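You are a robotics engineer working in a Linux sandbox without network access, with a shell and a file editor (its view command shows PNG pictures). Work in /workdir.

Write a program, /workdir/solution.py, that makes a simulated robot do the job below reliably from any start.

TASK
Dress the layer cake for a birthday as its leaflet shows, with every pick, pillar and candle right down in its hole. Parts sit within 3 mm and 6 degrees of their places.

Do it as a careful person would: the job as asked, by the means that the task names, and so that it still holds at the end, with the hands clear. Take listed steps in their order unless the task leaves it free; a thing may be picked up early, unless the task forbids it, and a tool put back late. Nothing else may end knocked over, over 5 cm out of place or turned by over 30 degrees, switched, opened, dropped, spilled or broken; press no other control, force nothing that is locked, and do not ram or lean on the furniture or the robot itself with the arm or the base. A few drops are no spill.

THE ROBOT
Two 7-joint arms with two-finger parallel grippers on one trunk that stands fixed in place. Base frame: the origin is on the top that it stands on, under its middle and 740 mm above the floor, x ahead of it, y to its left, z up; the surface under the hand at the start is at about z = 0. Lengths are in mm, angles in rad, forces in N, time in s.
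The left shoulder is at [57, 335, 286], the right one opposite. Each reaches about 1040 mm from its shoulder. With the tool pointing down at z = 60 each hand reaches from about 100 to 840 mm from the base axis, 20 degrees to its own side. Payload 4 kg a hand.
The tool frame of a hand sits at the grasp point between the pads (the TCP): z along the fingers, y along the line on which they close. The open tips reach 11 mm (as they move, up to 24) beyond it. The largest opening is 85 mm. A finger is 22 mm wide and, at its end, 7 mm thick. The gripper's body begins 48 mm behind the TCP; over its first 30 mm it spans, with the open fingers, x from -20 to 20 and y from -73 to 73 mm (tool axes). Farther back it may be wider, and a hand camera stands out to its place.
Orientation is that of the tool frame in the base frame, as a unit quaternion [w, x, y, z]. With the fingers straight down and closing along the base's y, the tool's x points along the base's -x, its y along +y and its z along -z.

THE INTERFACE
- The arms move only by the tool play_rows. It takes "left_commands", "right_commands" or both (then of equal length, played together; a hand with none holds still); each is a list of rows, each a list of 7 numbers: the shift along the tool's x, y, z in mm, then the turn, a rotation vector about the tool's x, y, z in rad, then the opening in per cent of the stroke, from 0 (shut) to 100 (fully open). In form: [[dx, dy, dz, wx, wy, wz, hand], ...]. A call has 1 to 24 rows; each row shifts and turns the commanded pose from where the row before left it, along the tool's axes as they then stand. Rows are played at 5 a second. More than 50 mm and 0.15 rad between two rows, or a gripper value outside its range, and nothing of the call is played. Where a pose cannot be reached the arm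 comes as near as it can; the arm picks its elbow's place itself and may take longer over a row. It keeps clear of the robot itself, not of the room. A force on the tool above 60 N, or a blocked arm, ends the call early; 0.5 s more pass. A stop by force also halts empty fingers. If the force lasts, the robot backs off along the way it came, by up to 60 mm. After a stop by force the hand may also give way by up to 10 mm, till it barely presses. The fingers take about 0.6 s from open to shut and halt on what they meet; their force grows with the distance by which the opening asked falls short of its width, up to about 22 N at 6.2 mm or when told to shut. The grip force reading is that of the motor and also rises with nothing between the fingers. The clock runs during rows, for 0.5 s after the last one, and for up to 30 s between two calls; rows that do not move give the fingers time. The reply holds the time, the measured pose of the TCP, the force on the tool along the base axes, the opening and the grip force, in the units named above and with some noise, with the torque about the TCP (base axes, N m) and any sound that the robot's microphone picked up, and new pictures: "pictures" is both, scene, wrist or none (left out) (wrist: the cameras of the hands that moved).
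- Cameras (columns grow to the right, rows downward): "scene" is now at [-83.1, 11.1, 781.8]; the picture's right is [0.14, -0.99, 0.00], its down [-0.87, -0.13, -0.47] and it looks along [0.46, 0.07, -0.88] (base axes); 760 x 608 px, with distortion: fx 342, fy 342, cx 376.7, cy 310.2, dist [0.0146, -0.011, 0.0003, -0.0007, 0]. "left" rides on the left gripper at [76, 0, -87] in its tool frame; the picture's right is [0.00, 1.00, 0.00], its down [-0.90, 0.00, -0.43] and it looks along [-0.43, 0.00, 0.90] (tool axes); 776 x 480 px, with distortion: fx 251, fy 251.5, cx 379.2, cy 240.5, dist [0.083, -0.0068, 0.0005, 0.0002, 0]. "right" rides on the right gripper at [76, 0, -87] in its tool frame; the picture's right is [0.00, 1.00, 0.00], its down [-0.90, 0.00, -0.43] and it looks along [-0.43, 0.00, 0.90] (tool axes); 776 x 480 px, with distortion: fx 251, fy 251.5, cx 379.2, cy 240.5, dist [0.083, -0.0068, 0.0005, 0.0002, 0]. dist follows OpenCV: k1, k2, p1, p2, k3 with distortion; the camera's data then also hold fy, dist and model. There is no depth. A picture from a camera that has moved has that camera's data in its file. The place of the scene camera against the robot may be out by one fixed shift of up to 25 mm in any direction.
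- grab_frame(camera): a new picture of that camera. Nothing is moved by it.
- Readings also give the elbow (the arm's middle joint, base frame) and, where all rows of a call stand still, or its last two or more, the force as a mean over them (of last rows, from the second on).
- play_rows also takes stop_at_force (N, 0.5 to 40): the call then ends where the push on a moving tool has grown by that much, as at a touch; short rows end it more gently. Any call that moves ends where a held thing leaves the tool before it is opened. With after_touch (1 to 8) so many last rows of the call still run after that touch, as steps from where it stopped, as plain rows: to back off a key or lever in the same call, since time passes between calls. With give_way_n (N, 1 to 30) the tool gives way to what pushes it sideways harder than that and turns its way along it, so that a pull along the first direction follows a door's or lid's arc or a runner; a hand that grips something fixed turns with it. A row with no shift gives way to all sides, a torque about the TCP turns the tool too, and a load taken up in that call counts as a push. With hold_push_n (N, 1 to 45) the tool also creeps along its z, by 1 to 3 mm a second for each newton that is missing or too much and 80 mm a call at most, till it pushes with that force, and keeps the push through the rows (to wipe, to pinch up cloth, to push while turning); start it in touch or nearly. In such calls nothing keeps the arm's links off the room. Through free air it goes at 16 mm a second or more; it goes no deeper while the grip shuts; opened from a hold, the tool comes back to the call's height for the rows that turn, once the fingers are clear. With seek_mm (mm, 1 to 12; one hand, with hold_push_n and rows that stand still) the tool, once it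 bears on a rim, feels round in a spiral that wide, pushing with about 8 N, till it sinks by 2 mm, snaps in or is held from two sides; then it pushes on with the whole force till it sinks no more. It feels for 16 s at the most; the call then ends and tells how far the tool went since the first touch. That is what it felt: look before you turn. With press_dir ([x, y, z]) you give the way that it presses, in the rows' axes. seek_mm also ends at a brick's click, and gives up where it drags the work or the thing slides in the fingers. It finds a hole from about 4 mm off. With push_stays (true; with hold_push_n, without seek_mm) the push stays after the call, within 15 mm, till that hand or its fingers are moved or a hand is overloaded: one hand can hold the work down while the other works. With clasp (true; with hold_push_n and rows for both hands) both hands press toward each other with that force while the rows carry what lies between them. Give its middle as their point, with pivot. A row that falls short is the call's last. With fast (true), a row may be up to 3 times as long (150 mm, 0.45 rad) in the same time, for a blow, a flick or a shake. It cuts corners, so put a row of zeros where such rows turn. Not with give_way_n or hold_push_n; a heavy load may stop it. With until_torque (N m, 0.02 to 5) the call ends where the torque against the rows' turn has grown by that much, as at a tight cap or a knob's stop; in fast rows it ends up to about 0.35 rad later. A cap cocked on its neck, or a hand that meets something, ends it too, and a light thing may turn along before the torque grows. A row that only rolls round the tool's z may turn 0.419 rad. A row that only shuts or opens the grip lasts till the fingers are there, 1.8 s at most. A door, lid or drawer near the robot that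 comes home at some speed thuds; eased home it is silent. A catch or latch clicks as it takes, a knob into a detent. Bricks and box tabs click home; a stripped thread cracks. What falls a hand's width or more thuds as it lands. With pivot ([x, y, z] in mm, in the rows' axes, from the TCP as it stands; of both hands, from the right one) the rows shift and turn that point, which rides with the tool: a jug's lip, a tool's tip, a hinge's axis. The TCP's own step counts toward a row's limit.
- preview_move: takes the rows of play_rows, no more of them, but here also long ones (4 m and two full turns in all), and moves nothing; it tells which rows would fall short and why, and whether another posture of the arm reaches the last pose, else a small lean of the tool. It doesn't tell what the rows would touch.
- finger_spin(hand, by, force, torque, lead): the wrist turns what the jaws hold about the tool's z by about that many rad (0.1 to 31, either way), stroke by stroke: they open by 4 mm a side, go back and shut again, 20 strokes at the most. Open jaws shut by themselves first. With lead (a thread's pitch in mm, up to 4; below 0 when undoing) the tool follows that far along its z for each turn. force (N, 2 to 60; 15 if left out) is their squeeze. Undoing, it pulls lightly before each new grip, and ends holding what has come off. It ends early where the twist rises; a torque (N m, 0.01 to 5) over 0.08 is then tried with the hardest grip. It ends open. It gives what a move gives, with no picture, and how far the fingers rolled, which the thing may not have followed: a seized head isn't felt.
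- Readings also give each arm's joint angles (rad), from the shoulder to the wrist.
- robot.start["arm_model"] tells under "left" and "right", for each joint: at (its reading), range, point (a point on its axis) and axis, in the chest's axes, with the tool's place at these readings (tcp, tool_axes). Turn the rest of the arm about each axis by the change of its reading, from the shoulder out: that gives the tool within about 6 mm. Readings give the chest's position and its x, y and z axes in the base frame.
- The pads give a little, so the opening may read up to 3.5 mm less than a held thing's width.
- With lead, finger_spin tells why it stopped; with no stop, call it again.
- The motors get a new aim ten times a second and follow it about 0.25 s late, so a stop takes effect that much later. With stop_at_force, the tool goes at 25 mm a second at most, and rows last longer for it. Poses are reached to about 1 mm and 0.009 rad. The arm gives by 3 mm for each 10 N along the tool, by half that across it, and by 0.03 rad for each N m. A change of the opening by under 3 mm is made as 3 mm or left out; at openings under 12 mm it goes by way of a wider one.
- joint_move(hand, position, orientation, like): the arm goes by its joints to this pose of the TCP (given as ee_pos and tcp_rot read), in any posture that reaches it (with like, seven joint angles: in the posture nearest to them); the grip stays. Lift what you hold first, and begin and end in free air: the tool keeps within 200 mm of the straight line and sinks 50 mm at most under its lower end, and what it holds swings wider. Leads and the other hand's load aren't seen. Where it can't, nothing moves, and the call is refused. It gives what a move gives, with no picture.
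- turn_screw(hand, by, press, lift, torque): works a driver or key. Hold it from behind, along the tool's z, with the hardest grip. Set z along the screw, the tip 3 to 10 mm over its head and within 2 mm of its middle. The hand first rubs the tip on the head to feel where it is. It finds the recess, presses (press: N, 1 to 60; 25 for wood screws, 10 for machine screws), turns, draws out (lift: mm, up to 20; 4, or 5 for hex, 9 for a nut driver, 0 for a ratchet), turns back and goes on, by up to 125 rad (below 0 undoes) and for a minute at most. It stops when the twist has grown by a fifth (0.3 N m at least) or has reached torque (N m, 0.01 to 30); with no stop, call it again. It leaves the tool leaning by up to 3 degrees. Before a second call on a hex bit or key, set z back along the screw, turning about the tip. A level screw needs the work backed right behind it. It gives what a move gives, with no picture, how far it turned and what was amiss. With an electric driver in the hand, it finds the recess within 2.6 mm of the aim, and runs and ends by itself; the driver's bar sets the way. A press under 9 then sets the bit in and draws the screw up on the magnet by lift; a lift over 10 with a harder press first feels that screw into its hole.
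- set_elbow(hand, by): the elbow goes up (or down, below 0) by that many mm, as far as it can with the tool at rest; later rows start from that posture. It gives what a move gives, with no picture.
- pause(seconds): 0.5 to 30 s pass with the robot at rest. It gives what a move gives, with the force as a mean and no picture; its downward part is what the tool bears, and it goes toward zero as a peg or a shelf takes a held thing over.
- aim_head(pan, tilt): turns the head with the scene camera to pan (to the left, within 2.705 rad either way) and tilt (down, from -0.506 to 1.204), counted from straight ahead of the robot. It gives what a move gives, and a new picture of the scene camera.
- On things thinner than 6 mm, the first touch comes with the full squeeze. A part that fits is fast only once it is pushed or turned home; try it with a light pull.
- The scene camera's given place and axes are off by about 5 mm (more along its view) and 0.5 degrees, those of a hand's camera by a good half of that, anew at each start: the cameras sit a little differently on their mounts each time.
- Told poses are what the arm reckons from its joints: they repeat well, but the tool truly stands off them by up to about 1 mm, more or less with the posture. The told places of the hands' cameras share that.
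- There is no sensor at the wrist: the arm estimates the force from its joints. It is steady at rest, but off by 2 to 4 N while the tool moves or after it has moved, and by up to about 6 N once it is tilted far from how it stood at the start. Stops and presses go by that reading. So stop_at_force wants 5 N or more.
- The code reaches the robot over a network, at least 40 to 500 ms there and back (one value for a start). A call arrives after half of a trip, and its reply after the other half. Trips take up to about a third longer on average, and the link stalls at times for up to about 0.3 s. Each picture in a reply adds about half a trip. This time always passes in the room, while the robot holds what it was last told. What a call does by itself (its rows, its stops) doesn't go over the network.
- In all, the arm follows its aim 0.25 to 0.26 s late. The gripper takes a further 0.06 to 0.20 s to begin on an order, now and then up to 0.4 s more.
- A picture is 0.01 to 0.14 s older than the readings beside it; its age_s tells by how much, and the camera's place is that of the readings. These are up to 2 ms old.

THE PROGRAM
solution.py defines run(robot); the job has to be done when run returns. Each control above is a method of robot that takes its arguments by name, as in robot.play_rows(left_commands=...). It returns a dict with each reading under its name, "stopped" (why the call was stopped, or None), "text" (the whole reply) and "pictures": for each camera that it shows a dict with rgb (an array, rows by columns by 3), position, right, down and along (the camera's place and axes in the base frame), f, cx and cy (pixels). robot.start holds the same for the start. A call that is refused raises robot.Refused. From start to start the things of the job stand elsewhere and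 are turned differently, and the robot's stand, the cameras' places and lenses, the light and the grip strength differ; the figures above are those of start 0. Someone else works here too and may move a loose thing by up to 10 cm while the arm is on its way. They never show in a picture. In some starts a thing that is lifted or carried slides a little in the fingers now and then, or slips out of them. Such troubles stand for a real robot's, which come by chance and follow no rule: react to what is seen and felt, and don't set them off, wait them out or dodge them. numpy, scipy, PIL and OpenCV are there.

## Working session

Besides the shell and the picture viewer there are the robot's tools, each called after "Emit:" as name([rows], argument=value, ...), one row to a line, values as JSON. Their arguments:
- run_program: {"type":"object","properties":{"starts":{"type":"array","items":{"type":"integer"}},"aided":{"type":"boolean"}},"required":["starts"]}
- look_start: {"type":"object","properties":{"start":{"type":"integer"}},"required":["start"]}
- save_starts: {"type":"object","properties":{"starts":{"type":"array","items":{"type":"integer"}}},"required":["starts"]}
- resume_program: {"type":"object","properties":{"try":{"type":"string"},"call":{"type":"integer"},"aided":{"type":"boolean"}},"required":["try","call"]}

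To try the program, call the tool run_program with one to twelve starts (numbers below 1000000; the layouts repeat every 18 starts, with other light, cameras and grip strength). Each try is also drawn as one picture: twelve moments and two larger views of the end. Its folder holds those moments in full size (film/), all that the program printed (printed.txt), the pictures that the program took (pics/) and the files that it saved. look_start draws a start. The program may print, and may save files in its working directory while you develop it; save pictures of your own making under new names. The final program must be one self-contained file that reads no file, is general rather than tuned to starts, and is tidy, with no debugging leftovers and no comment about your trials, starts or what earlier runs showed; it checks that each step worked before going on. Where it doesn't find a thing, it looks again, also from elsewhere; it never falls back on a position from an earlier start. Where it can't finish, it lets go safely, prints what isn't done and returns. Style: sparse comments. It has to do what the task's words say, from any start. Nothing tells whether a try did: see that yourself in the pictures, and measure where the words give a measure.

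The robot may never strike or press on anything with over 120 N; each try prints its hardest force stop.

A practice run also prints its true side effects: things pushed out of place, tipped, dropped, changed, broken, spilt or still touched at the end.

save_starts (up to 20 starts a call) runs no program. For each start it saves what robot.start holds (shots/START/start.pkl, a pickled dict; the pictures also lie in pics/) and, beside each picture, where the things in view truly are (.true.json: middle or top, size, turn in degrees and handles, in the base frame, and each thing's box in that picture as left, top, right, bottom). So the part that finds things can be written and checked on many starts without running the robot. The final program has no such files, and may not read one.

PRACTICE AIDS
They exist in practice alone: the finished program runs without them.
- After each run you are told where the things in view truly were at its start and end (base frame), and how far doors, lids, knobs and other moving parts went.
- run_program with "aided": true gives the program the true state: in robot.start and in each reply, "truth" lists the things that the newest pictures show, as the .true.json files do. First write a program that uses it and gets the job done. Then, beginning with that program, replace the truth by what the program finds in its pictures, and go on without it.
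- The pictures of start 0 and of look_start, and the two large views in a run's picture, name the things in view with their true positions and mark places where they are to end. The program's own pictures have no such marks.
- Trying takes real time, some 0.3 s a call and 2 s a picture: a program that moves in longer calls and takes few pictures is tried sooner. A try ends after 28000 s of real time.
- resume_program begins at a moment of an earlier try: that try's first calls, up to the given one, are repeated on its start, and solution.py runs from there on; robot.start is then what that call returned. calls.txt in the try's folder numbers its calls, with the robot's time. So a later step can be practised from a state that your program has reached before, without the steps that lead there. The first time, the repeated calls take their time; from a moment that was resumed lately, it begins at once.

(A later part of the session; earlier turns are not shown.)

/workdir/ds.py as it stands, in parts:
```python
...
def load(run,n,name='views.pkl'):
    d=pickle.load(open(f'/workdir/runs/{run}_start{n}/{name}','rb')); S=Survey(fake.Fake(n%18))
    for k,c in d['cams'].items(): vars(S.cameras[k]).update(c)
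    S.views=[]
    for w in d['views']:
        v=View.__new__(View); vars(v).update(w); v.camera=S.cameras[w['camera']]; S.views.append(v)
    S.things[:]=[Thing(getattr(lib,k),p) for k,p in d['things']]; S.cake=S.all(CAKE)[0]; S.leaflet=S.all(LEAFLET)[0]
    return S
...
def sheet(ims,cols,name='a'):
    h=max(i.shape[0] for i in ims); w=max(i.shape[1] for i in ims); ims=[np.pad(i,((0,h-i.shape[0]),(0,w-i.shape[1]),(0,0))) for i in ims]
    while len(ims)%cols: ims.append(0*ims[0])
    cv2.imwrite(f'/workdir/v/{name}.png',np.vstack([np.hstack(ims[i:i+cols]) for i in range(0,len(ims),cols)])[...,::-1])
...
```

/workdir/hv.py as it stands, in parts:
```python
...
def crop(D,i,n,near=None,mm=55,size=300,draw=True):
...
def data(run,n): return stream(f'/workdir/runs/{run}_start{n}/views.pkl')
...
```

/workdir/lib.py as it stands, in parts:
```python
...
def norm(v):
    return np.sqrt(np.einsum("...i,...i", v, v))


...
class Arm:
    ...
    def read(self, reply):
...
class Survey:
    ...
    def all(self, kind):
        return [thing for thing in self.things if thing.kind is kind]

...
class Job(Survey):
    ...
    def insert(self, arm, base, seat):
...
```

```bash
cd /workdir && for n in 1 2; do awk '/== hive/{f=1} f' runs/019_start$n/log.txt | grep -E "tip|felt|free|stopped|seated|STOP|!!" | cut -c1-190 | sed 's/0000000[0-9]*//; s/9999999[0-9]*//' | head -58; echo; done
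```

```text
3192 1722 461   tip at [344.   60.  214.7] yaw -29 tilt 0
3204 1733 461    free [-2.7 -2.7 -2.  -2.  -2.6 -2.5 -3.1 -3.  -1.9 -1.8 -2. ] [ 2.3 -1.7 -2. ] [0.6 0.8 0.8]
3212 1739 461    felt -0.8 [-2.3 -1.1 -0.1  0.3] [ 3.  -1.1  3.2] [ 0.6  0.8 -0.6] None
3218 1743 465   seated 0.77 n 132 at [343.7  59.7 196.4] yaw -32 tilt 3
3266 1761 469 !!  the fingers missed the holder
3346 1800 479   tip at [374.1  32.6 190.4] yaw 94 tilt 1 TRUE [ 0.9 -0.6  0.6] yaw -151.0 tilt 2
3358 1811 479    free [-1.9 -2.2 -2.5 -1.7 -1.5 -1.7  0.  -0.4 -0.6 -0.1 -1.6] [ 1.2 -1.3 -1.6] [-0.7  0.  -0.8]
3368 1819 479    free [-0.7 -0.7 -1.3 -1.6 -1.6 -0.2 -0.1] [ 0.9 -2.1 -0.1] [-0.4  0.2 -1.6]
3375 1823 483   seated 0.86 n 85 at [374.6  32.5 168.2] yaw 94 tilt 1 TRUE [ 1.4 -0.5  0.8] yaw -152.0 tilt 0
3432 1846 490 !!  the fingers missed the holder
3518 1884 505   tip at [306.1  46.3 191.3] yaw 35 tilt 0 TRUE [ 0.9  1.7 -0.3] yaw 93.0 tilt 0
3530 1895 505    free [0.7 0.8 0.9 0.8 0.9 0.9 1.  0.6 0.4 0.7 0.9] [0.  0.8 0.9] [ 0.  -0.1 -0.6]
3541 1903 505    free [1.5 1.5 1.7 1.6 3.1 2.2 2.7] [-0.3  1.2  2.7] [-0.7 -0.3 -0.8]
3548 1907 509   seated 0.79 n 101 at [306.8  46.9 168.4] yaw 36 tilt 1 TRUE [0.2 1.1 0.6] yaw 93.0 tilt 0
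3577 1915 512 !!  the holder lies otherwise than it seemed
3629 1942 517 !!  the fingers missed the holder
3670 1958 521 !!  the fingers missed the holder
3696 1965 523 !!  the holder is not where it was
3832 2024 539   tip at [354.4  97.9 190.8] yaw -42 tilt 1 TRUE [ 0.6  0.1 -0.8] yaw 114.0 tilt 1
3844 2035 539    free [0.8 1.1 1.2 1.4 1.6 1.3 1.3 1.4 1.3 1.  1.2] [-0.8 -0.4  1.2] [-0.   0.7 -0.6]
3854 2043 539    free [1.8 1.7 2.7 3.6 2.9 3.1 3.6] [ 0.8 -0.6  3.6] [-0.5  0.5 -0.8]
3860 2047 543   seated 0.76 n 99 at [354.   96.3 167.6] yaw -42 tilt 2 TRUE [1.  0.7 1.4] yaw 115.0 tilt 0
3926 2079 553   tip at [307.   48.3 219.2] yaw -55 tilt 0 TRUE [ 1.  -1.3 -1.2] yaw -142.0 tilt 1
3938 2090 553    free [-1.1 -0.4 -0.6 -0.5 -0.7 -1.  -1.2  0.5  0.1 -0.4 -0.5] [-1.3 -1.9 -0.5] [-0.8  2.8 -0.8]
3944 2095 553    felt -4.440892098500626e-16 [-1.9 -1.7  0.4] [ 1.  -1.4  1.5] [-0.7  2.1 -1.7] None
3954 2102 557   tip at [306.9  48.6 219.1] yaw -55 tilt 0 TRUE [ 1.1 -0.6 -1.1] yaw -142.0 tilt 1
3966 2113 557    free [-2.4 -2.2 -2.3 -1.9 -0.9 -1.9 -1.8 -1.8 -1.4 -1.4 -0.9] [ 0.6 -0.8 -0.9] [-0.5 -0.5  0.2]
3975 2121 557    free [-1.8 -0.7 -0.5 -0.1 -0.6  0.3  0. ] [ 0.1 -1.9  0. ] [-0.6 -0.3 -0.8]
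3981 2125 561   seated 0.80 n 88 at [306.8  46.8 204.2] yaw -55 tilt 0 TRUE [ 0.2 -0.8 -1.2] yaw -142.0 tilt 0
3981 2125 561 !!  the candle does not sit in its place
4037 2154 571   tip at [306.7  47.2 218.3] yaw -68 tilt 1 TRUE [ 0.3 -0.2 -0.3] yaw -154.0 tilt 0
4049 2165 571    free [-3.1 -3.1 -2.8 -2.3 -2.4 -3.6 -2.3 -2.2 -2.2 -1.8 -0.9] [ 0.9  0.9 -0.9] [-0.8 -0.   0.1]
4059 2173 571    free [-0.4 -0.3  0.1  1.6  2.3  3.   2.2] [ 0.6 -1.4  2.2] [-0.5 -0.7 -2.2]
4065 2177 575   seated 0.82 n 81 at [307.   46.8 204.1] yaw -68 tilt 1 TRUE [ 0.  -0.8 -1.1] yaw -154.0 tilt 0
4117 2204 581   tip at [374.6  32.5 219.1] yaw 80 tilt 0 TRUE [ 0.4 -0.5 -0.1] yaw -11.0 tilt 1
4129 2215 581    free [-1.1 -2.1 -2.  -1.5 -2.2 -3.  -2.9 -2.9 -2.  -1.8 -1.9] [-1.3 -2.4 -1.9] [-0.1 -0.1 -0.3]
4139 2223 581    free [-1.8 -1.3 -0.1  1.7  1.4  1.9  1.5] [ 2.9 -2.3  1.5] [ 0.1 -0.8 -1.4]
4145 2227 585   seated 0.75 n 98 at [374.5  33.1 204.4] yaw 80 tilt 0 TRUE [ 0.5 -1.1 -1.4] yaw -11.0 tilt 0
4145 2227 585 !!  the candle does not sit in its place
4203 2255 593   tip at [374.3  32.9 218.4] yaw 89 tilt 0 TRUE [ 0.7 -0.9 -0.4] yaw -6.0 tilt 1
4215 2266 593    free [-1.4 -1.  -1.2 -1.9 -0.7 -1.1 -1.  -1.2 -0.8 -1.2 -1.4] [ 2.1 -1.7 -1.4] [ 0.  -1.1  0.7]
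4224 2274 593    free [-1.9 -1.6  0.2  1.3  1.5  1.7  2.2] [ 0.8 -0.4  2.2] [ 0.6 -1.1 -0.8]
4230 2278 597   seated 0.76 n 96 at [375.1  32.8 204.1] yaw 89 tilt 1 TRUE [ 0.9 -0.8 -1.1] yaw -6.0 tilt 0
4230 2278 597 !!  the candle does not sit in its place
4291 2307 605   tip at [375.6  33.3 218.9] yaw 85 tilt 1 TRUE [ 0.4 -1.3 -0.9] yaw -4.0 tilt 0
4303 2318 605    free [-1.2 -1.1 -1.3 -1.9 -1.7 -1.7 -1.8 -1.5 -2.  -2.2 -1.9] [ 1.8 -3.  -1.9] [ 1.2 -1.2  0.6]
4311 2324 605    felt -0.8 [-2.  -2.  -1.7 -0.2] [-0.6 -3.1  1.6] [ 1.3 -0.7 -0.1] None
4321 2331 609   tip at [375.   33.  218.3] yaw 85 tilt 1 TRUE [ 1.  -0.  -3.3] yaw -4.0 tilt 1
4333 2342 609    free [-2.3 -0.9 -1.9 -1.9 -1.8 -0.9 -1.3 -1.1 -1.3 -0.8 -1.9] [ 1.5 -1.4 -1.9] [ 1.  -1.2  0.6]
4342 2350 609    free [ 0.1 -0.2  1.3  2.4  1.6  3.2  2.6] [ 1.  -0.7  2.6] [ 2.3 -0.7 -1.4]
4349 2354 613   seated 0.75 n 97 at [375.4  31.6 204.3] yaw 85 tilt 2 TRUE [ 0.6 -0.6 -1.3] yaw -4.0 tilt 0
4349 2354 613 !!  the candle does not sit in its place
4428 2396 623   tip at [375.   31.7 218.3] yaw 84 tilt 0 TRUE [ 2.  -1.7  0.7] yaw -3.0 tilt 2
4440 2407 623    free [-2.3 -0.8 -1.5 -1.6 -1.8 -2.  -1.4 -1.7 -1.7 -2.2 -2.8] [-1.3 -2.  -2.8] [ 1.4 -0.9  1. ]
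4449 2415 623    free [-2.  -2.4 -2.2 -2.2 -1.3  0.   0.5] [ 1.3 -1.4  0.5] [ 1.  -1.3  0.3]
4455 2419 627   seated 0.75 n 95 at [374.6  32.5 203.7] yaw 85 tilt 4 TRUE [ 1.4 -0.5 -0.7] yaw -4.0 tilt 0
4512 2449 635   tip at [354.7  98.2 218.3] yaw 4 tilt 1 TRUE [ 1.3 -1.2 -0.3] yaw -86.0 tilt 1
4523 2460 635    free [-1.7 -1.  -1.2 -2.2 -2.4 -1.3  0.3 -0.4  0.3  0.4  0.2] [ 3.7 -1.4  0.2] [ 1.   0.5 -1. ]

3312 1908 515   tip at [373.6  10.7 214.8] yaw -45 tilt 0
3322 1919 515    free [-0.2 -0.1 -0.1  0.9 -0.8 -0.9 -0.2 -2.1 -0.6 -0.8  0.2] [ 0.4 -0.3  0.2] [-1.7  0.5  0.3]
3328 1925 515    felt -0.8 [3.4 5.5 6.  7. ] [ 0.  -0.6  9.1] [-1.3  0.  -3.4] None
3340 1936 519   tip at [372.3  10.4 215.3] yaw -44 tilt 0
3350 1947 519    free [ 0.9  0.5 -0.2  0.7  0.7  0.1  0.2  0.4  1.3  1.8 -1.1] [ 1.6  1.8 -1.1] [ 0.  -0.2  1.4]
3354 1951 519    felt 0.7 [-1.4  1.1] [1.4 0.5 4. ] [-0.2 -0.3 -1. ] None
3367 1963 523   tip at [373.3   9.8 215.2] yaw -43 tilt 0
3377 1974 523    free [1.3 1.4 0.7 0.9 0.8 0.8 3.  3.9 0.8 0.6 0.1] [ 1.5 -1.1  0.1] [-0.4 -0.2  1.3]
3382 1978 523    felt 0.7 [0.3 2.6] [-0.6  1.6  4.6] [-0.6 -0.4 -0.6] None
3394 1989 527   tip at [372.2  11.4 214.6] yaw -43 tilt 0
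3404 2000 527    free [ 1.1  1.5  1.2  1.   1.1  0.  -0.4 -0.5 -0.7 -0.7 -0.3] [ 3.2  1.  -0.3] [-0.  -0.2  2.3]
3408 2004 527    felt 0.7 [-1.3  1.2] [1.2 0.7 3.5] [-0.2 -0.3 -0.2] None
3414 2008 531   seated 0.67 n 129 at [372.4  11.4 197.8] yaw -43 tilt 1
3414 2008 531 !!  the hive does not sit in its place
3469 2044 541   tip at [371.5  11.8 214.8] yaw -41 tilt 0
3478 2055 541    free [-0.4  0.2 -0.2 -0.2  0.   0.3  0.4  0.4 -1.1 -0.1  0. ] [-0.3 -1.5  0. ] [ 0.2  0.8 -1.4]
3484 2060 541    felt -4.440892098500626e-16 [0.6 0.6 2.9] [-0.8 -0.5  5.6] [ 0.4  0.7 -2.5] None
3490 2064 545   seated 0.67 n 137 at [371.4  11.2 197.1] yaw -41 tilt 1
3565 2101 557 !!  the holder has slid in the fingers
3574 2105 558 !!  the holder can't be brought to its place
3574 2106 559 !!  the holder can't be brought to its place
3590 2113 560 !!  the holder has to be gripped anew
3643 2139 571 !!  the fingers missed the holder
3665 2153 575 !!  the fingers missed the holder
3710 2177 580 !!  the holder has to be gripped anew
3757 2202 590 !!  the fingers missed the holder
3834 2242 602   tip at [390.6  45.1 190.6] yaw 167 tilt 0 TRUE [0.4 0.9 0.4] yaw 152.0 tilt 1
3839 2247 602    felt 18. [-1.6 -0.6 -0.6  0.6] [1.9 0.1 2.9] [0.1 0.2 2.5] None
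3851 2258 604   tip at [390.5  45.6 190.7] yaw 167 tilt 0 TRUE [0.5 1.4 0.3] yaw 152.0 tilt 1
3861 2269 604    free [2.7 2.8 2.7 2.5 2.1 2.1 1.2 1.7 0.6 0.6 0.6] [ 1.  -2.5  0.6] [-0.6  1.   2.1]
3869 2277 604    free [ 1.4 -0.7 -0.4  1.   0.9  1.4  1.8] [ 0.5 -1.5  1.8] [-0.2 -0.3 -1. ]
3874 2281 608   seated 0.76 n 80 at [390.   45.3 168. ] yaw 167 tilt 1 TRUE [-0.   1.7  1. ] yaw 153.0 tilt 0
3903 2297 612 !!  the fingers missed the holder
3933 2314 616 !!  the fingers missed the holder
3955 2327 619 STOP play_rows stopped in row 5 (right hand): the held thing left the tool; the commanded pose is now the measured one
3955 2327 619 !!  the right arm did not get there: stopped in row 5 (right hand): the held thing left the tool; the commanded pose is now the measured one
3968 2334 623 !!  the holder is not where it was
4012 2353 633 !!  the holder is not where it was
4104 2399 654 !!  the fingers missed the holder
4125 2411 657 !!  the fingers missed the holder
4146 2423 660 !!  the fingers missed the holder
4179 2436 663 !!  the holder can't be gripped where it is
4281 2489 681   tip at [332.8  10.1 190.6] yaw -180 tilt 0 TRUE [-0.8  0.9 -0.6] yaw 23.0 tilt 1
4291 2500 681    free [ 0.2  0.2  0.   1.8  2.   0.6  0.6 -0.5 -0.4  0.3  1.7] [1.4 0.8 1.7] [1.4 0.9 0. ]
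4299 2508 681    free [3.  3.3 2.4 3.9 3.1 3.2 3.7] [ 0.5 -0.4  3.7] [ 1.9 -0.1 -0.5]
4305 2512 685   seated 0.86 n 72 at [332.1   8.6 169. ] yaw 180 tilt 3 TRUE [-1.1  0.4 -0. ] yaw 23.0 tilt 0
4379 2554 696   tip at [394.2 -24.  190.8] yaw 46 tilt 0 TRUE [ 0.8 -0.   1.2] yaw -50.0 tilt 1
4389 2565 696    free [0.7 1.4 1.4 0.  2.4 1.5 1.5 2.4 1.3 1.4 2.2] [ 0.3 -0.6  2.2] [-0.2  1.6 -0.2]
4398 2573 696    free [2.2 2.3 2.3 2.5 2.5 3.3 1.9] [-0.3  0.9  1.9] [ 0.   1.3 -0.7]
4403 2577 700   seated 0.81 n 95 at [394.7 -23.9 168. ] yaw 45 tilt 3 TRUE [ 0.3 -1.1  1. ] yaw -50.0 tilt 0
4445 2600 706   tip at [389.2  45.1 218.8] yaw 92 tilt 0 TRUE [ 0.8  0.9 -1.8] yaw 6.0 tilt 1
4454 2611 706    free [ 1.   0.9  1.6  0.7  0.2  0.4  0.7  1.6  1.1 -0.3 -0.2] [ 1.4 -0.6 -0.2] [-1.3 -0.9 -0.8]
4462 2619 706    free [0.8 2.9 4.4 4.3 3.6 5.5 5.5] [ 0.7 -0.7  5.5] [-0.  -0.   0.2]
4471 2627 710   tip at [389.7  46.5 218.7] yaw 93 tilt 0 TRUE [ 0.3  1.5 -1.7] yaw 7.0 tilt 1
4481 2638 710    free [ 2.5  0.6  0.6 -0.3  0.1  0.8  0.8 -0.3  2.   1.3  1.3] [-0.3 -0.1  1.3] [ 0.5 -0.2  1.4]
4489 2646 710    free [1.7 3.5 4.7 5.  5.6 6.8 6.5] [1.5 1.4 6.5] [0.1 0.3 0.5]
4494 2650 714   seated 0.85 n 85 at [389.   45.7 204. ] yaw 94 tilt 0 TRUE [ 1.   1.3 -1. ] yaw 7.0 tilt 0
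4494 2650 714 !!  the candle does not sit in its place
```

```bash
cd /workdir && cat > t/e1.py <<'E'
import sys; sys.path.insert(0,'/workdir')
from hv import *
n=int(sys.argv[1]); D=data(sys.argv[2],n); names=sys.argv[3].split(',')
last={}
for i,d in enumerate(D):
    for t in d['truth'] or []:
        if any(k in t['name'] for k in names):
            key=t['name']; c=np.array(t['centre'])
            if c[2]>100:
                key=(t['name'],tuple((c[:2]//30).astype(int)))
                v=(tuple(t['centre']),t.get('tilt'),tuple(t.get('size',[])))
                if last.get(key)!=v and c[2]<float(sys.argv[4]): print(i,int(d['t']),t['name'],v,t.get('yaw'))
                last[key]=v
E
python t/e1.py 1 019 hex 156 | tail -32; python - <<'E'
import sys; sys.path.insert(0,'/workdir')
from hv import *
D=data('019',1); print([ (t['name'],t['centre']) for t in D[-1]['truth']]); print(D[400]['truth'][3])
E
cat runs/019_start1/printed.txt | tail -5
```

```text
452 3136 hexagon cake ((307.0, 47.0, 152.0), 0, (50.0, 58.0, 36.0)) -136.0
461 3213 hexagon cake ((375.0, 32.0, 152.0), 0, (50.0, 58.0, 36.0)) -73.0
463 3218 hexagon cake ((306.0, 47.0, 152.0), 0, (50.0, 58.0, 36.0)) -136.0
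479 3369 hexagon cake ((375.0, 32.0, 150.0), 0, (50.0, 58.0, 36.0)) -73.0
481 3375 hexagon cake ((375.0, 32.0, 152.0), 0, (50.0, 58.0, 36.0)) -73.0
505 3542 hexagon cake ((307.0, 47.0, 151.0), 0, (50.0, 58.0, 36.0)) -134.0
507 3548 hexagon cake ((307.0, 47.0, 152.0), 0, (50.0, 58.0, 36.0)) -134.0
539 3855 hexagon cake ((354.0, 98.0, 150.0), 0, (50.0, 58.0, 36.0)) -73.0
541 3860 hexagon cake ((354.0, 98.0, 152.0), 0, (50.0, 58.0, 36.0)) -73.0
557 3976 hexagon cake ((307.0, 47.0, 150.0), 0, (50.0, 58.0, 36.0)) -134.0
559 3981 hexagon cake ((307.0, 47.0, 152.0), 0, (50.0, 58.0, 36.0)) -134.0
571 4060 hexagon cake ((375.0, 31.0, 152.0), 0, (50.0, 58.0, 36.0)) -73.0
571 4060 hexagon cake ((307.0, 47.0, 151.0), 0, (50.0, 58.0, 36.0)) -134.0
573 4065 hexagon cake ((307.0, 47.0, 152.0), 0, (50.0, 58.0, 36.0)) -134.0
581 4140 hexagon cake ((375.0, 32.0, 151.0), 0, (50.0, 58.0, 36.0)) -73.0
583 4145 hexagon cake ((375.0, 32.0, 152.0), 0, (50.0, 58.0, 36.0)) -73.0
593 4225 hexagon cake ((375.0, 31.0, 150.0), 0, (50.0, 58.0, 36.0)) -73.0
595 4230 hexagon cake ((375.0, 31.0, 152.0), 0, (50.0, 58.0, 36.0)) -73.0
602 4275 hexagon cake ((376.0, 32.0, 152.0), 0, (50.0, 58.0, 36.0)) -73.0
605 4312 hexagon cake ((376.0, 32.0, 151.0), 0, (50.0, 58.0, 36.0)) -73.0
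607 4317 hexagon cake ((376.0, 32.0, 152.0), 0, (50.0, 58.0, 36.0)) -73.0
609 4343 hexagon cake ((376.0, 32.0, 150.0), 0, (50.0, 58.0, 36.0)) -73.0
611 4349 hexagon cake ((376.0, 32.0, 152.0), 0, (50.0, 58.0, 36.0)) -73.0
623 4450 hexagon cake ((376.0, 32.0, 151.0), 0, (50.0, 58.0, 36.0)) -73.0
625 4455 hexagon cake ((376.0, 32.0, 152.0), 0, (50.0, 58.0, 36.0)) -73.0
635 4534 hexagon cake ((379.0, 36.0, 154.0), 3, (50.0, 58.0, 36.0)) -73.0
635 4534 hexagon cake ((310.0, 50.0, 155.0), 3, (50.0, 58.0, 36.0)) -134.0
635 4534 hexagon cake ((357.0, 101.0, 146.0), 1, (50.0, 58.0, 36.0)) -72.0
637 4542 hexagon cake ((377.0, 33.0, 152.0), 0, (50.0, 58.0, 36.0)) -72.0
637 4542 hexagon cake ((308.0, 46.0, 152.0), 0, (50.0, 58.0, 36.0)) -133.0
637 4542 hexagon cake ((355.0, 99.0, 149.0), 1, (50.0, 58.0, 36.0)) -71.0
643 4587 hexagon cake ((354.0, 99.0, 149.0), 1, (50.0, 58.0, 36.0)) -71.0
[('layer cake', [343.0, 59.0, 39.0]), ('honeycomb plate', [346.0, 59.0, 157.0]), ('hexagon cake', [377.0, 33.0, 152.0]), ('candle holder', [378.0, 33.0, 169.0]), ('birthday candle', [354.0, 99.0, 197.0]), ('hexagon cake', [308.0, 46.0, 152.0]), ('candle holder', [354.0, 99.0, 163.0]), ('birthday candle', [309.0, 46.0, 203.0]), ('hexagon cake', [354.0, 99.0, 149.0]), ('candle holder', [309.0, 46.0, 169.0]), ('birthday candle', [378.0, 33.0, 203.0]), ('sugar bee', [424.0, 103.0, 75.0]), ('sugar bee', [343.0, -34.0, 75.0]), ('sugar bee', [423.0, 11.0, 75.0]), ('sugar bee', [265.0, 105.0, 75.0]), ('sugar bee', [345.0, 150.0, 75.0])]
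{'name': 'hexagon cake', 'centre': [374.0, 30.0, 152.0], 'size': [50.0, 58.0, 36.0], 'yaw': -74.0, 'tilt': 0, 'foot_top_z': [134.0, 170.0]}
```

View /workdir/runs/019_start1/film.png

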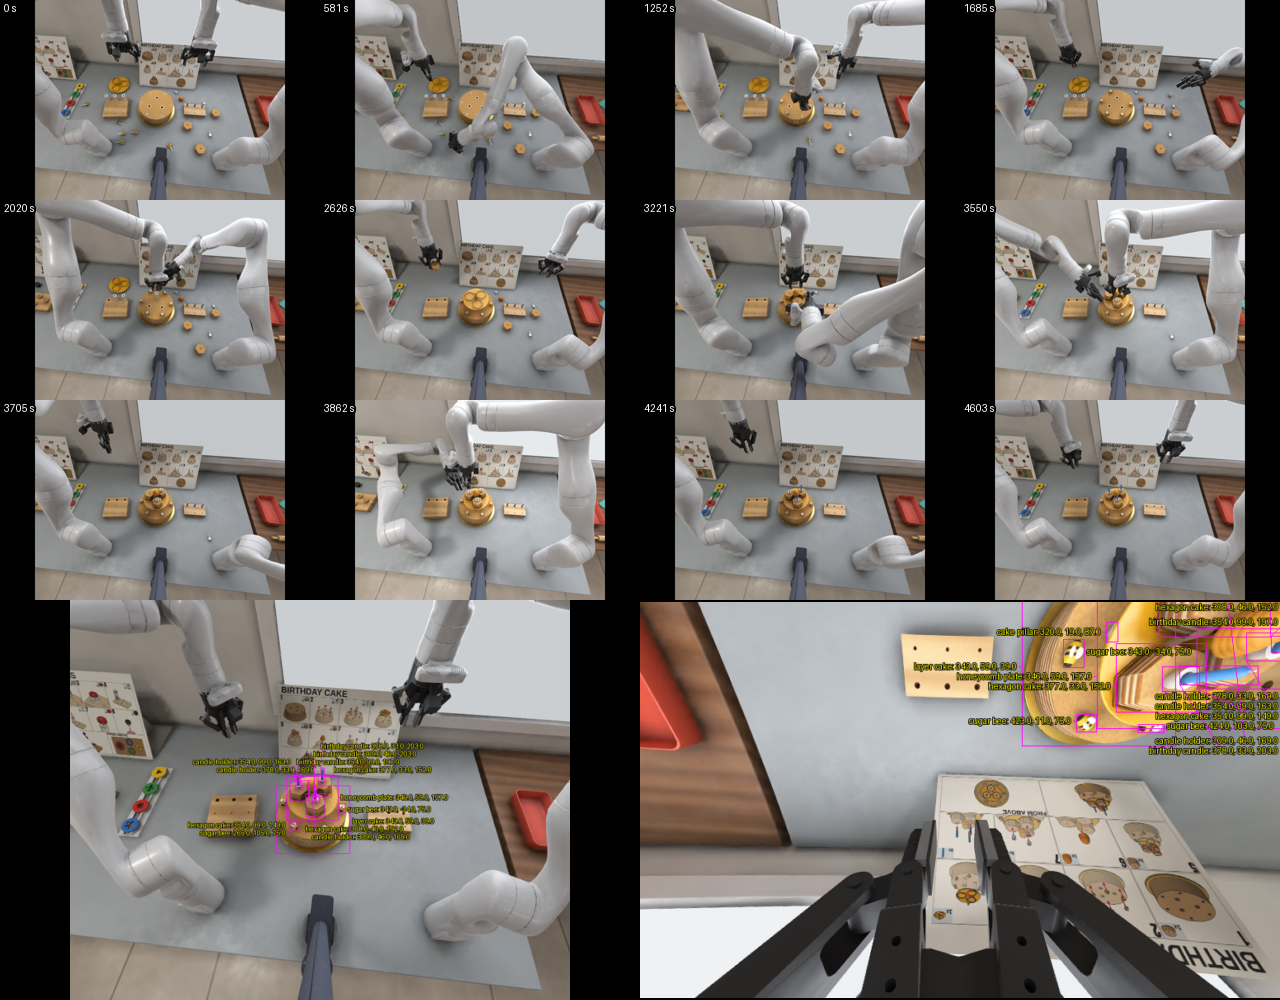

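```bash
cd /workdir && awk '$1>=4495 && $1<=4560' runs/019_start1/log.txt | cut -c1-200| sed 's/0000000[0-9]*//; s/9999999[0-9]*//'; python t/e1.py 2 019 hex 156 | awk '{print}' | grep -v "152.0)" | tail -20
```

```text
4498 2439 633   refit holder match 0.74 n 42 vote 0.51 shown 0.61 d [0. 0. 0.] [ 0.  -0.   9.5]
4498 2439 633   side off [ 0.3  1.1 -0.2]
4498 2439 633   grip candle match 0.75 (0.75) n 96 d [ 2.   0.5 -0.1] [-0.1  4.1 -0.4]
4502 2441 635   refit holder match 0.82 n 42 vote 0.10 shown 0.61 d [-0.1  0.1  0. ] [ 0.  -0.   0.2]
4502 2441 635   side off [0.2 1.3 0.2]
4502 2441 635   grip candle match 0.78 (0.78) n 95 d [-0.1  0.3  0.4] [ 0.2  0.1 -0.7]
4512 2449 635    settle 6 [-0.4 -0.   0.1]
4512 2449 635   tip at [354.7  98.2 218.3] yaw 4 tilt 1 TRUE [ 1.3 -1.2 -0.3] yaw -86.0 tilt 1
4523 2460 635    free [-1.7 -1.  -1.2 -2.2 -2.4 -1.3  0.3 -0.4  0.3  0.4  0.2] [ 3.7 -1.4  0.2] [ 1.   0.5 -1. ]
4533 2468 635    free [9.  7.8 9.2 9.2 9.2 8.1 9. ] [-1.6 -2.2  9. ] [ 1.2 -0.5 -2.4]
4534 2469 637   refit holder match 0.20 n 23 vote -0.32 shown 0.19 d [0.3 0.8 0. ] [-0.   0.   1.1]
4534 2469 637 !!  the holder is not where it was
4542 2474 638   cake 0.39 0.41 [ 2.3 -1.3  0. ] 0.1 
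4549 2476 639   refit holder match 0.77 n 34 vote 0.27 shown 0.61 d [-1.1  0.6 -0. ] [-0. -0.  2.]
4557 2480 641   refit holder match 0.81 n 41 vote 0.11 shown 0.61 d [-0.4 -0.  -0. ] [ 0.  -0.   6.9]
4557 2480 641   side off [-0.5 -0.2  0.7]
4557 2480 641   grip candle match 0.69 (0.62) n 97 d [ 1.8  0.1 -2.8] [0.1 3.9 0.2]
389 2561 hexagon cake ((327.0, 12.0, 155.0), 6, (50.0, 58.0, 36.0)) -28.0
408 2686 hexagon cake ((484.0, 250.0, 133.0), 0, (50.0, 58.0, 36.0)) 64.0
423 2799 hexagon cake ((329.0, 13.0, 154.0), 5, (50.0, 58.0, 36.0)) -28.0
458 3006 hexagon cake ((488.0, 254.0, 134.0), 0, (50.0, 58.0, 36.0)) 32.0
469 3067 hexagon cake ((394.0, -25.0, 155.0), 6, (50.0, 58.0, 36.0)) 92.0
473 3096 hexagon cake ((393.0, -26.0, 155.0), 7, (50.0, 58.0, 36.0)) 93.0
477 3125 hexagon cake ((394.0, -26.0, 155.0), 6, (50.0, 58.0, 36.0)) 92.0
487 3180 hexagon cake ((491.0, 256.0, 133.0), 0, (50.0, 58.0, 36.0)) 152.0
496 3228 hexagon cake ((394.0, -26.0, 155.0), 7, (50.0, 58.0, 36.0)) 37.0
681 4300 hexagon cake ((332.0, 10.0, 150.0), 0, (50.0, 58.0, 36.0)) 153.0
696 4399 hexagon cake ((395.0, -25.0, 151.0), 0, (50.0, 58.0, 36.0)) 32.0
706 4463 hexagon cake ((391.0, 47.0, 149.0), 0, (50.0, 58.0, 36.0)) -88.0
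710 4490 hexagon cake ((391.0, 47.0, 150.0), 0, (50.0, 58.0, 36.0)) -88.0
724 4563 hexagon cake ((391.0, 47.0, 150.0), 0, (50.0, 58.0, 36.0)) -88.0
736 4636 hexagon cake ((391.0, 47.0, 151.0), 0, (50.0, 58.0, 36.0)) -88.0
756 4758 hexagon cake ((392.0, 44.0, 155.0), 3, (50.0, 58.0, 36.0)) -89.0
756 4758 hexagon cake ((332.0, 7.0, 155.0), 3, (50.0, 58.0, 36.0)) 153.0
756 4758 hexagon cake ((395.0, -27.0, 146.0), 3, (50.0, 58.0, 36.0)) 32.0
758 4761 hexagon cake ((394.0, -26.0, 150.0), 0, (50.0, 58.0, 36.0)) 31.0
775 4866 hexagon cake ((332.0, 10.0, 151.0), 0, (50.0, 58.0, 36.0)) 152.0
```

```bash
cd /workdir && python - <<'E'
import json
d=json.load(open('shots/0/pics/000_scene.true.json'))
print([k for k in d]); 
for k in d:
    if k!='things': print(k,str(d[k])[:600])
for t in d['things'][:16]: print(t)
E
ls start0 start0/pics v | head -60
```

```text
['time_s', 'things']
time_s 0.0
{'name': 'layer cake', 'centre': [335.0, 60.0, 39.0], 'size': [250.0, 250.0, 78.0], 'yaw': -90.0, 'tilt': 0, 'foot_top_z': [0.0, 78.0], 'box': [329, 251, 427, 351]}
{'name': 'cake pillar', 'centre': [281.0, 478.0, 11.0], 'size': [22.0, 22.0, 86.0], 'yaw': -116.0, 'tilt': 91, 'foot_top_z': [-4.0, 25.0], 'box': [195, 287, 224, 316]}
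{'name': 'cake pillar', 'centre': [307.0, 314.0, 50.0], 'size': [22.0, 22.0, 86.0], 'yaw': -94.0, 'tilt': 0, 'foot_top_z': [7.0, 93.0], 'box': [263, 279, 278, 298]}
{'name': 'cake pillar', 'centre': [387.0, 270.0, 11.0], 'size': [22.0, 22.0, 86.0], 'yaw': 38.0, 'tilt': 91, 'foot_top_z': [-1.0, 23.0], 'box': [286, 266, 319, 283]}
{'name': 'honeycomb plate', 'centre': [560.0, 385.0, 37.0], 'size': [154.0, 154.0, 73.0], 'yaw': -119.0, 'tilt': 0, 'foot_top_z': [0.0, 73.0], 'box': [250, 201, 304, 242]}
{'name': 'hexagon cake', 'centre': [262.0, -119.0, 18.0], 'size': [50.0, 58.0, 36.0], 'yaw': -102.0, 'tilt': 0, 'foot_top_z': [0.0, 36.0], 'box': [436, 324, 462, 351]}
{'name': 'candle holder', 'centre': [244.0, -297.0, 8.0], 'size': [16.0, 16.0, 33.0], 'yaw': 180.0, 'tilt': 90, 'foot_top_z': [0.0, 16.0], 'box': [516, 352, 532, 360]}
{'name': 'birthday candle', 'centre': [436.0, -116.0, 36.0], 'size': [8.0, 8.0, 59.0], 'yaw': -100.0, 'tilt': 0, 'foot_top_z': [6.0, 65.0], 'box': [450, 266, 456, 277]}
{'name': 'hexagon cake', 'centre': [146.0, -93.0, 18.0], 'size': [50.0, 58.0, 36.0], 'yaw': -114.0, 'tilt': 0, 'foot_top_z': [0.0, 36.0], 'box': [420, 371, 448, 398]}
{'name': 'candle holder', 'centre': [409.0, -283.0, 8.0], 'size': [16.0, 16.0, 33.0], 'yaw': -93.0, 'tilt': 90, 'foot_top_z': [0.0, 16.0], 'box': [511, 290, 519, 303]}
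{'name': 'birthday candle', 'centre': [427.0, -166.0, 36.0], 'size': [8.0, 8.0, 59.0], 'yaw': -100.0, 'tilt': 0, 'foot_top_z': [6.0, 65.0], 'box': [468, 272, 475, 282]}
{'name': 'hexagon cake', 'centre': [164.0, -220.0, 18.0], 'size': [50.0, 58.0, 36.0], 'yaw': 29.0, 'tilt': 0, 'foot_top_z': [0.0, 36.0], 'box': [478, 370, 505, 399]}
{'name': 'candle holder', 'centre': [202.0, -346.0, 8.0], 'size': [16.0, 16.0, 33.0], 'yaw': 116.0, 'tilt': 90, 'foot_top_z': [0.0, 16.0], 'box': [539, 369, 551, 384]}
{'name': 'birthday candle', 'centre': [418.0, -215.0, 36.0], 'size': [8.0, 8.0, 59.0], 'yaw': -100.0, 'tilt': 0, 'foot_top_z': [6.0, 65.0], 'box': [489, 277, 495, 287]}
{'name': 'sugar bee', 'centre': [175.0, 102.0, 8.0], 'size': [28.0, 16.0, 47.0], 'yaw': -122.0, 'tilt': 90, 'foot_top_z': [0.0, 16.0], 'box': [343, 351, 360, 368]}
{'name': 'sugar bee', 'centre': [248.0, 524.0, 8.0], 'size': [28.0, 16.0, 47.0], 'yaw': -68.0, 'tilt': 90, 'foot_top_z': [0.0, 16.0], 'box': [183, 300, 195, 317]}
start0:
pics

start0/pics:
000_left.json
000_left.png
000_right.json
000_right.png
000_scene.json
000_scene.png

v:
a.png
all0.png
all1.png
all2.png
b.png
m54.png
m56.png
m57.png
m58.png
m59.png
m60.png
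m61.png
m62.png
m63.png
```

```bash
cd /workdir && cat > t/e2.py <<'E'
import sys; sys.path.insert(0,'/workdir')
from hv import *
import collections,json
C=collections.defaultdict(collections.Counter)
def add(t,seen):
    if t['centre'][2]<45 or t['centre'][2]<100 and t['tilt']>20:
        key=(t['name'],tuple(np.round(np.array(t['centre'])/5)),t['tilt'])
        if key not in seen: seen.add(key); C[t['name']][(t['tilt'],t['centre'][2],tuple(t['foot_top_z']))]+=1
for n in range(18):
    seen=set()
    for c in('scene','left','right'):
        for t in json.load(open(f'shots/{n}/pics/000_{c}.true.json'))['things']: add(t,seen)
for k in C: print(k,sorted(C[k].items()))
C.clear(); print()
for n in range(6):
    seen=set()
    for d in data('019',n):
        if all(a['held'] is None for a in d['arms']):
            for t in d['truth'] or []: add(t,seen)
for k in ('sugar bee','candle holder'): print(k,[(a[0],a[1],b) for a,b in sorted(C[k].items())])
E
python t/e2.py
```

```text
layer cake [((0, 39.0, (0.0, 78.0)), 18)]
cake pillar [((91, 11.0, (-6.0, 27.0)), 1), ((91, 11.0, (-4.0, 25.0)), 4), ((91, 11.0, (-2.0, 24.0)), 1), ((91, 11.0, (-1.0, 23.0)), 11), ((92, 11.0, (-5.0, 26.0)), 1), ((92, 11.0, (-5.0, 27.0)), 5)]
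honeycomb plate [((0, 37.0, (0.0, 73.0)), 18)]
hexagon cake [((0, 18.0, (0.0, 36.0)), 54)]
candle holder [((90, 7.0, (-3.0, 18.0)), 2), ((90, 8.0, (0.0, 16.0)), 51), ((97, 9.0, (-3.0, 22.0)), 1)]
birthday candle [((0, 36.0, (6.0, 65.0)), 54)]
sugar bee [((70, 9.0, (-12.0, 30.0)), 1), ((79, 6.0, (-7.0, 18.0)), 4), ((90, 8.0, (0.0, 16.0)), 24), ((95, 10.0, (0.0, 20.0)), 1), ((135, 19.0, (-3.0, 41.0)), 3), ((180, 23.0, (0.0, 47.0)), 3)]

sugar bee [(70, 9.0, 3), (79, 6.0, 16), (79, 84.0, 1), (90, 8.0, 50), (90, 86.0, 1), (95, 9.0, 1), (95, 10.0, 2), (135, 19.0, 2), (180, 23.0, 1)]
candle holder [(90, 7.0, 15), (90, 8.0, 17), (93, 8.0, 1), (95, 9.0, 1), (96, 9.0, 1), (97, 9.0, 1)]
```

```bash
cd /workdir && cat > t/e3.py <<'E'
import sys,re; sys.path.insert(0,'/workdir')
from hv import *
kindname=sys.argv[1]
for n in range(6):
    D=data('019',n); L=open(f'runs/019_start{n}/log.txt').read().splitlines(); kind=None; out=[]; first=True; how=''
    for i,l in enumerate(L):
        w=l.split()
        if len(w)<4: continue
        if w[3]=='==': first=True; how=''
        if w[3]=='plan': how=w[5][0]+w[w.index('w')+1]
        if w[3]=='taken': how+=' tk%s'%w[4]
        if w[3]=='closed': how+=' c%s'%w[4]
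        if w[3]=='grip': kind=w[4]; m=w[w.index('match')+1]
        if w[3]=='tip' and kind==kindname:
            v=int(w[2]); felt=''
            for k in L[i+1:i+4]:
                u=k.split()
                if u[3] in('felt','stopped'): felt=u[3][0]+'%.1f'%float(u[4]); break
            d=D[v] if v<len(D) else None; res=''
            if d and d['truth']:
                a=next((a for a in d['arms'] if a['held'] is not None),None)
                if a:
                    c=(a['pose']@a['grip'])@np.r_[getattr(lib,d['things'][a['held']][0]).centre,1]
                    tr=[t for t in d['truth'] if t['name'].split()[-1].startswith(kindname[:3]) or t['name'].startswith(kindname)]
                    t=min(tr,key=lambda t:norm(c[:3]-t['centre'])) if tr else None
                    if t: res='z%d t%d w%.1f'%(t['centre'][2],t['tilt'],a['width'])
            if first or len(sys.argv)>2: print(n,'v%d'%v,'1st' if first else '   ',how if first else '','m',m,l[l.index('TRUE')+5:].replace('yaw','y') if 'TRUE' in l else '','|',felt,res)
            first=False
E
python t/e3.py bee
```

```text
0 v45 1st h4 c3.8 tk16.0 m 0.53  |  z8 t90 w16.0
0 v69 1st h4 c3.8 tk16.0 m 0.70  | f-1.6 z8 t90 w15.7
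0 v122 1st h4 c3.8 tk16.0 m 0.71 [ 0.8 -1.5  5.3] y -179.0 tilt 4 | f23.8 z135 t10 w16.3
0 v210 1st h4 c3.8 tk16.0 m 0.60  | s18.3 z8 t90 w17.3
0 v314 1st h4 c3.8 tk16.0 m 0.66  | f-2.4 z8 t90 w15.7
0 v638 1st h4 c3.5 tk16.0 m 0.82  | f-1.6 z8 t90 w15.7
0 v687 1st h4 c3.8 tk16.0 m 0.66 [-0.   0.4 -2.1] y 179.0 tilt 1 | f-0.0 z75 t1 w16.0
0 v771 1st h4 c3.8 tk17.3 m 0.58 [-3.9  0.  -1.8] y 60.0 tilt 14 | f23.0 z127 t15 w16.6
0 v874 1st h4 c3.8 tk16.0 m 0.67 [ 0.4 -0.4 -1.8] y 59.0 tilt 1 | f-0.0 z75 t0 w16.0
1 v46 1st h4 c4.0 tk16.1 m 0.47  | f-0.8 z19 t135 w16.1
1 v102 1st h4 c3.6 tk16.1 m 0.65 [ 0.9  0.2 -1.2] y 118.0 tilt 2 |  z75 t0 w15.6
1 v130 1st h4 c4.0 tk16.1 m 0.53  | f-1.6 z75 t0 w15.6
1 v153 1st h4 c4.0 tk16.1 m 0.59  |  z75 t0 w15.6
1 v180 1st h4 c4.0 tk16.1 m 0.81  | s4.0 z8 t90 w16.1
1 v211 1st h4 c3.6 tk16.1 m 0.66 [ 1.1  0.7 -2.2] y -10.0 tilt 3 |  z74 t1 w16.1
1 v261 1st h4 c4.0 tk16.1 m 0.67  | f0.8 z75 t0 w16.1
2 v96 1st h4 c3.9 tk16.0 m 0.68 [ 1.   0.2 -2. ] y -180.0 tilt 1 | f-1.6 z75 t0 w16.0
2 v191 1st h4 c3.9 tk16.0 m 0.68 [ 0.9  0.3 -1.4] y -119.0 tilt 2 | f-0.8 z75 t1 w16.0
2 v226 1st h4 c3.9 tk16.0 m 0.74  | f-1.6 z74 t0 w16.0
2 v247 1st h4 c3.9 tk16.0 m 0.60  | f-0.8 z75 t0 w15.6
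2 v273 1st h4 c3.9 tk16.0 m 0.70  | f-1.6 z75 t0 w16.0
2 v293 1st h4 c3.9 tk16.0 m 0.76  | f-0.8 z75 t0 w16.0
3 v35 1st h4 c3.9 tk16.0 m 0.48 [ 0.7  0.8 -1. ] y -124.0 tilt 0 | f-0.8 z75 t0 w15.6
3 v68 1st h4 c3.9 tk16.0 m 0.53  | f-0.0 z75 t0 w16.0
3 v88 1st h4 c3.9 tk16.4 m 0.48  | f22.2 z75 t0 w16.4
3 v131 1st h4 c3.9 tk16.0 m 0.66  | f-0.8 z75 t0 w15.6
3 v149 1st h4 c3.9 tk16.0 m 0.67 [ 0.   0.4 -1.6] y 53.0 tilt 1 | f-1.6 z75 t0 w15.6
3 v180 1st h4 c3.9 tk16.0 m 0.75  |  z75 t0 w16.0
3 v220 1st h4 c3.9 tk16.0 m 0.72  | f-0.8 z75 t0 w16.0
4 v78 1st h4 c4.0 tk20.0 m 0.59 [ 1.  -0.1 -1.2] y -42.0 tilt 2 |  z75 t0 w16.0
4 v99 1st h4 c4.0 tk16.0 m 0.59  | f-2.4 z8 t90 w16.0
4 v118 1st h4 c4.0 tk16.0 m 0.49  | f0.8 z8 t90 w16.0
4 v166 1st h4 c4.0 tk16.0 m 0.67 [-0.3 -0.1 -1. ] y 148.0 tilt 1 | f-0.8 z75 t1 w16.0
4 v200 1st h4 c3.6 tk16.0 m 0.59 [ 0.3  0.7 -2.1] y -153.0 tilt 2 | f-0.8 z75 t1 w15.7
4 v231 1st h4 c3.6 tk16.7 m 0.53  | f23.8 z75 t0 w16.7
5 v48 1st h4 c3.9 tk15.9 m 0.68 [-0.2 -1.2 -1.2] y 120.0 tilt 1 | f-1.6 z75 t0 w15.6
5 v96 1st h4 c3.6 tk15.9 m 0.58  |  z75 t0 w15.6
5 v198 1st h4 c3.9 tk15.9 m 0.69  |  z75 t0 w15.9
5 v214 1st h4 c3.9 tk15.9 m 0.56  | f-2.4 z75 t0 w15.9
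5 v296 1st h4 c3.9 tk15.9 m 0.59  | f-1.6 z74 t0 w15.9
```

```bash
cd /workdir && python - <<'E'
from hv import *
ims=[]
for n,v in ((0,771),(3,88),(4,231),(1,46),(3,35),(2,273)):
    D=data('019',n)
    ims+= [crop(D,v-2,n,None,42,330),crop(D,v-1,n,None,42,330)]
sheet(ims,4)
E
```

```text
(no output)
```

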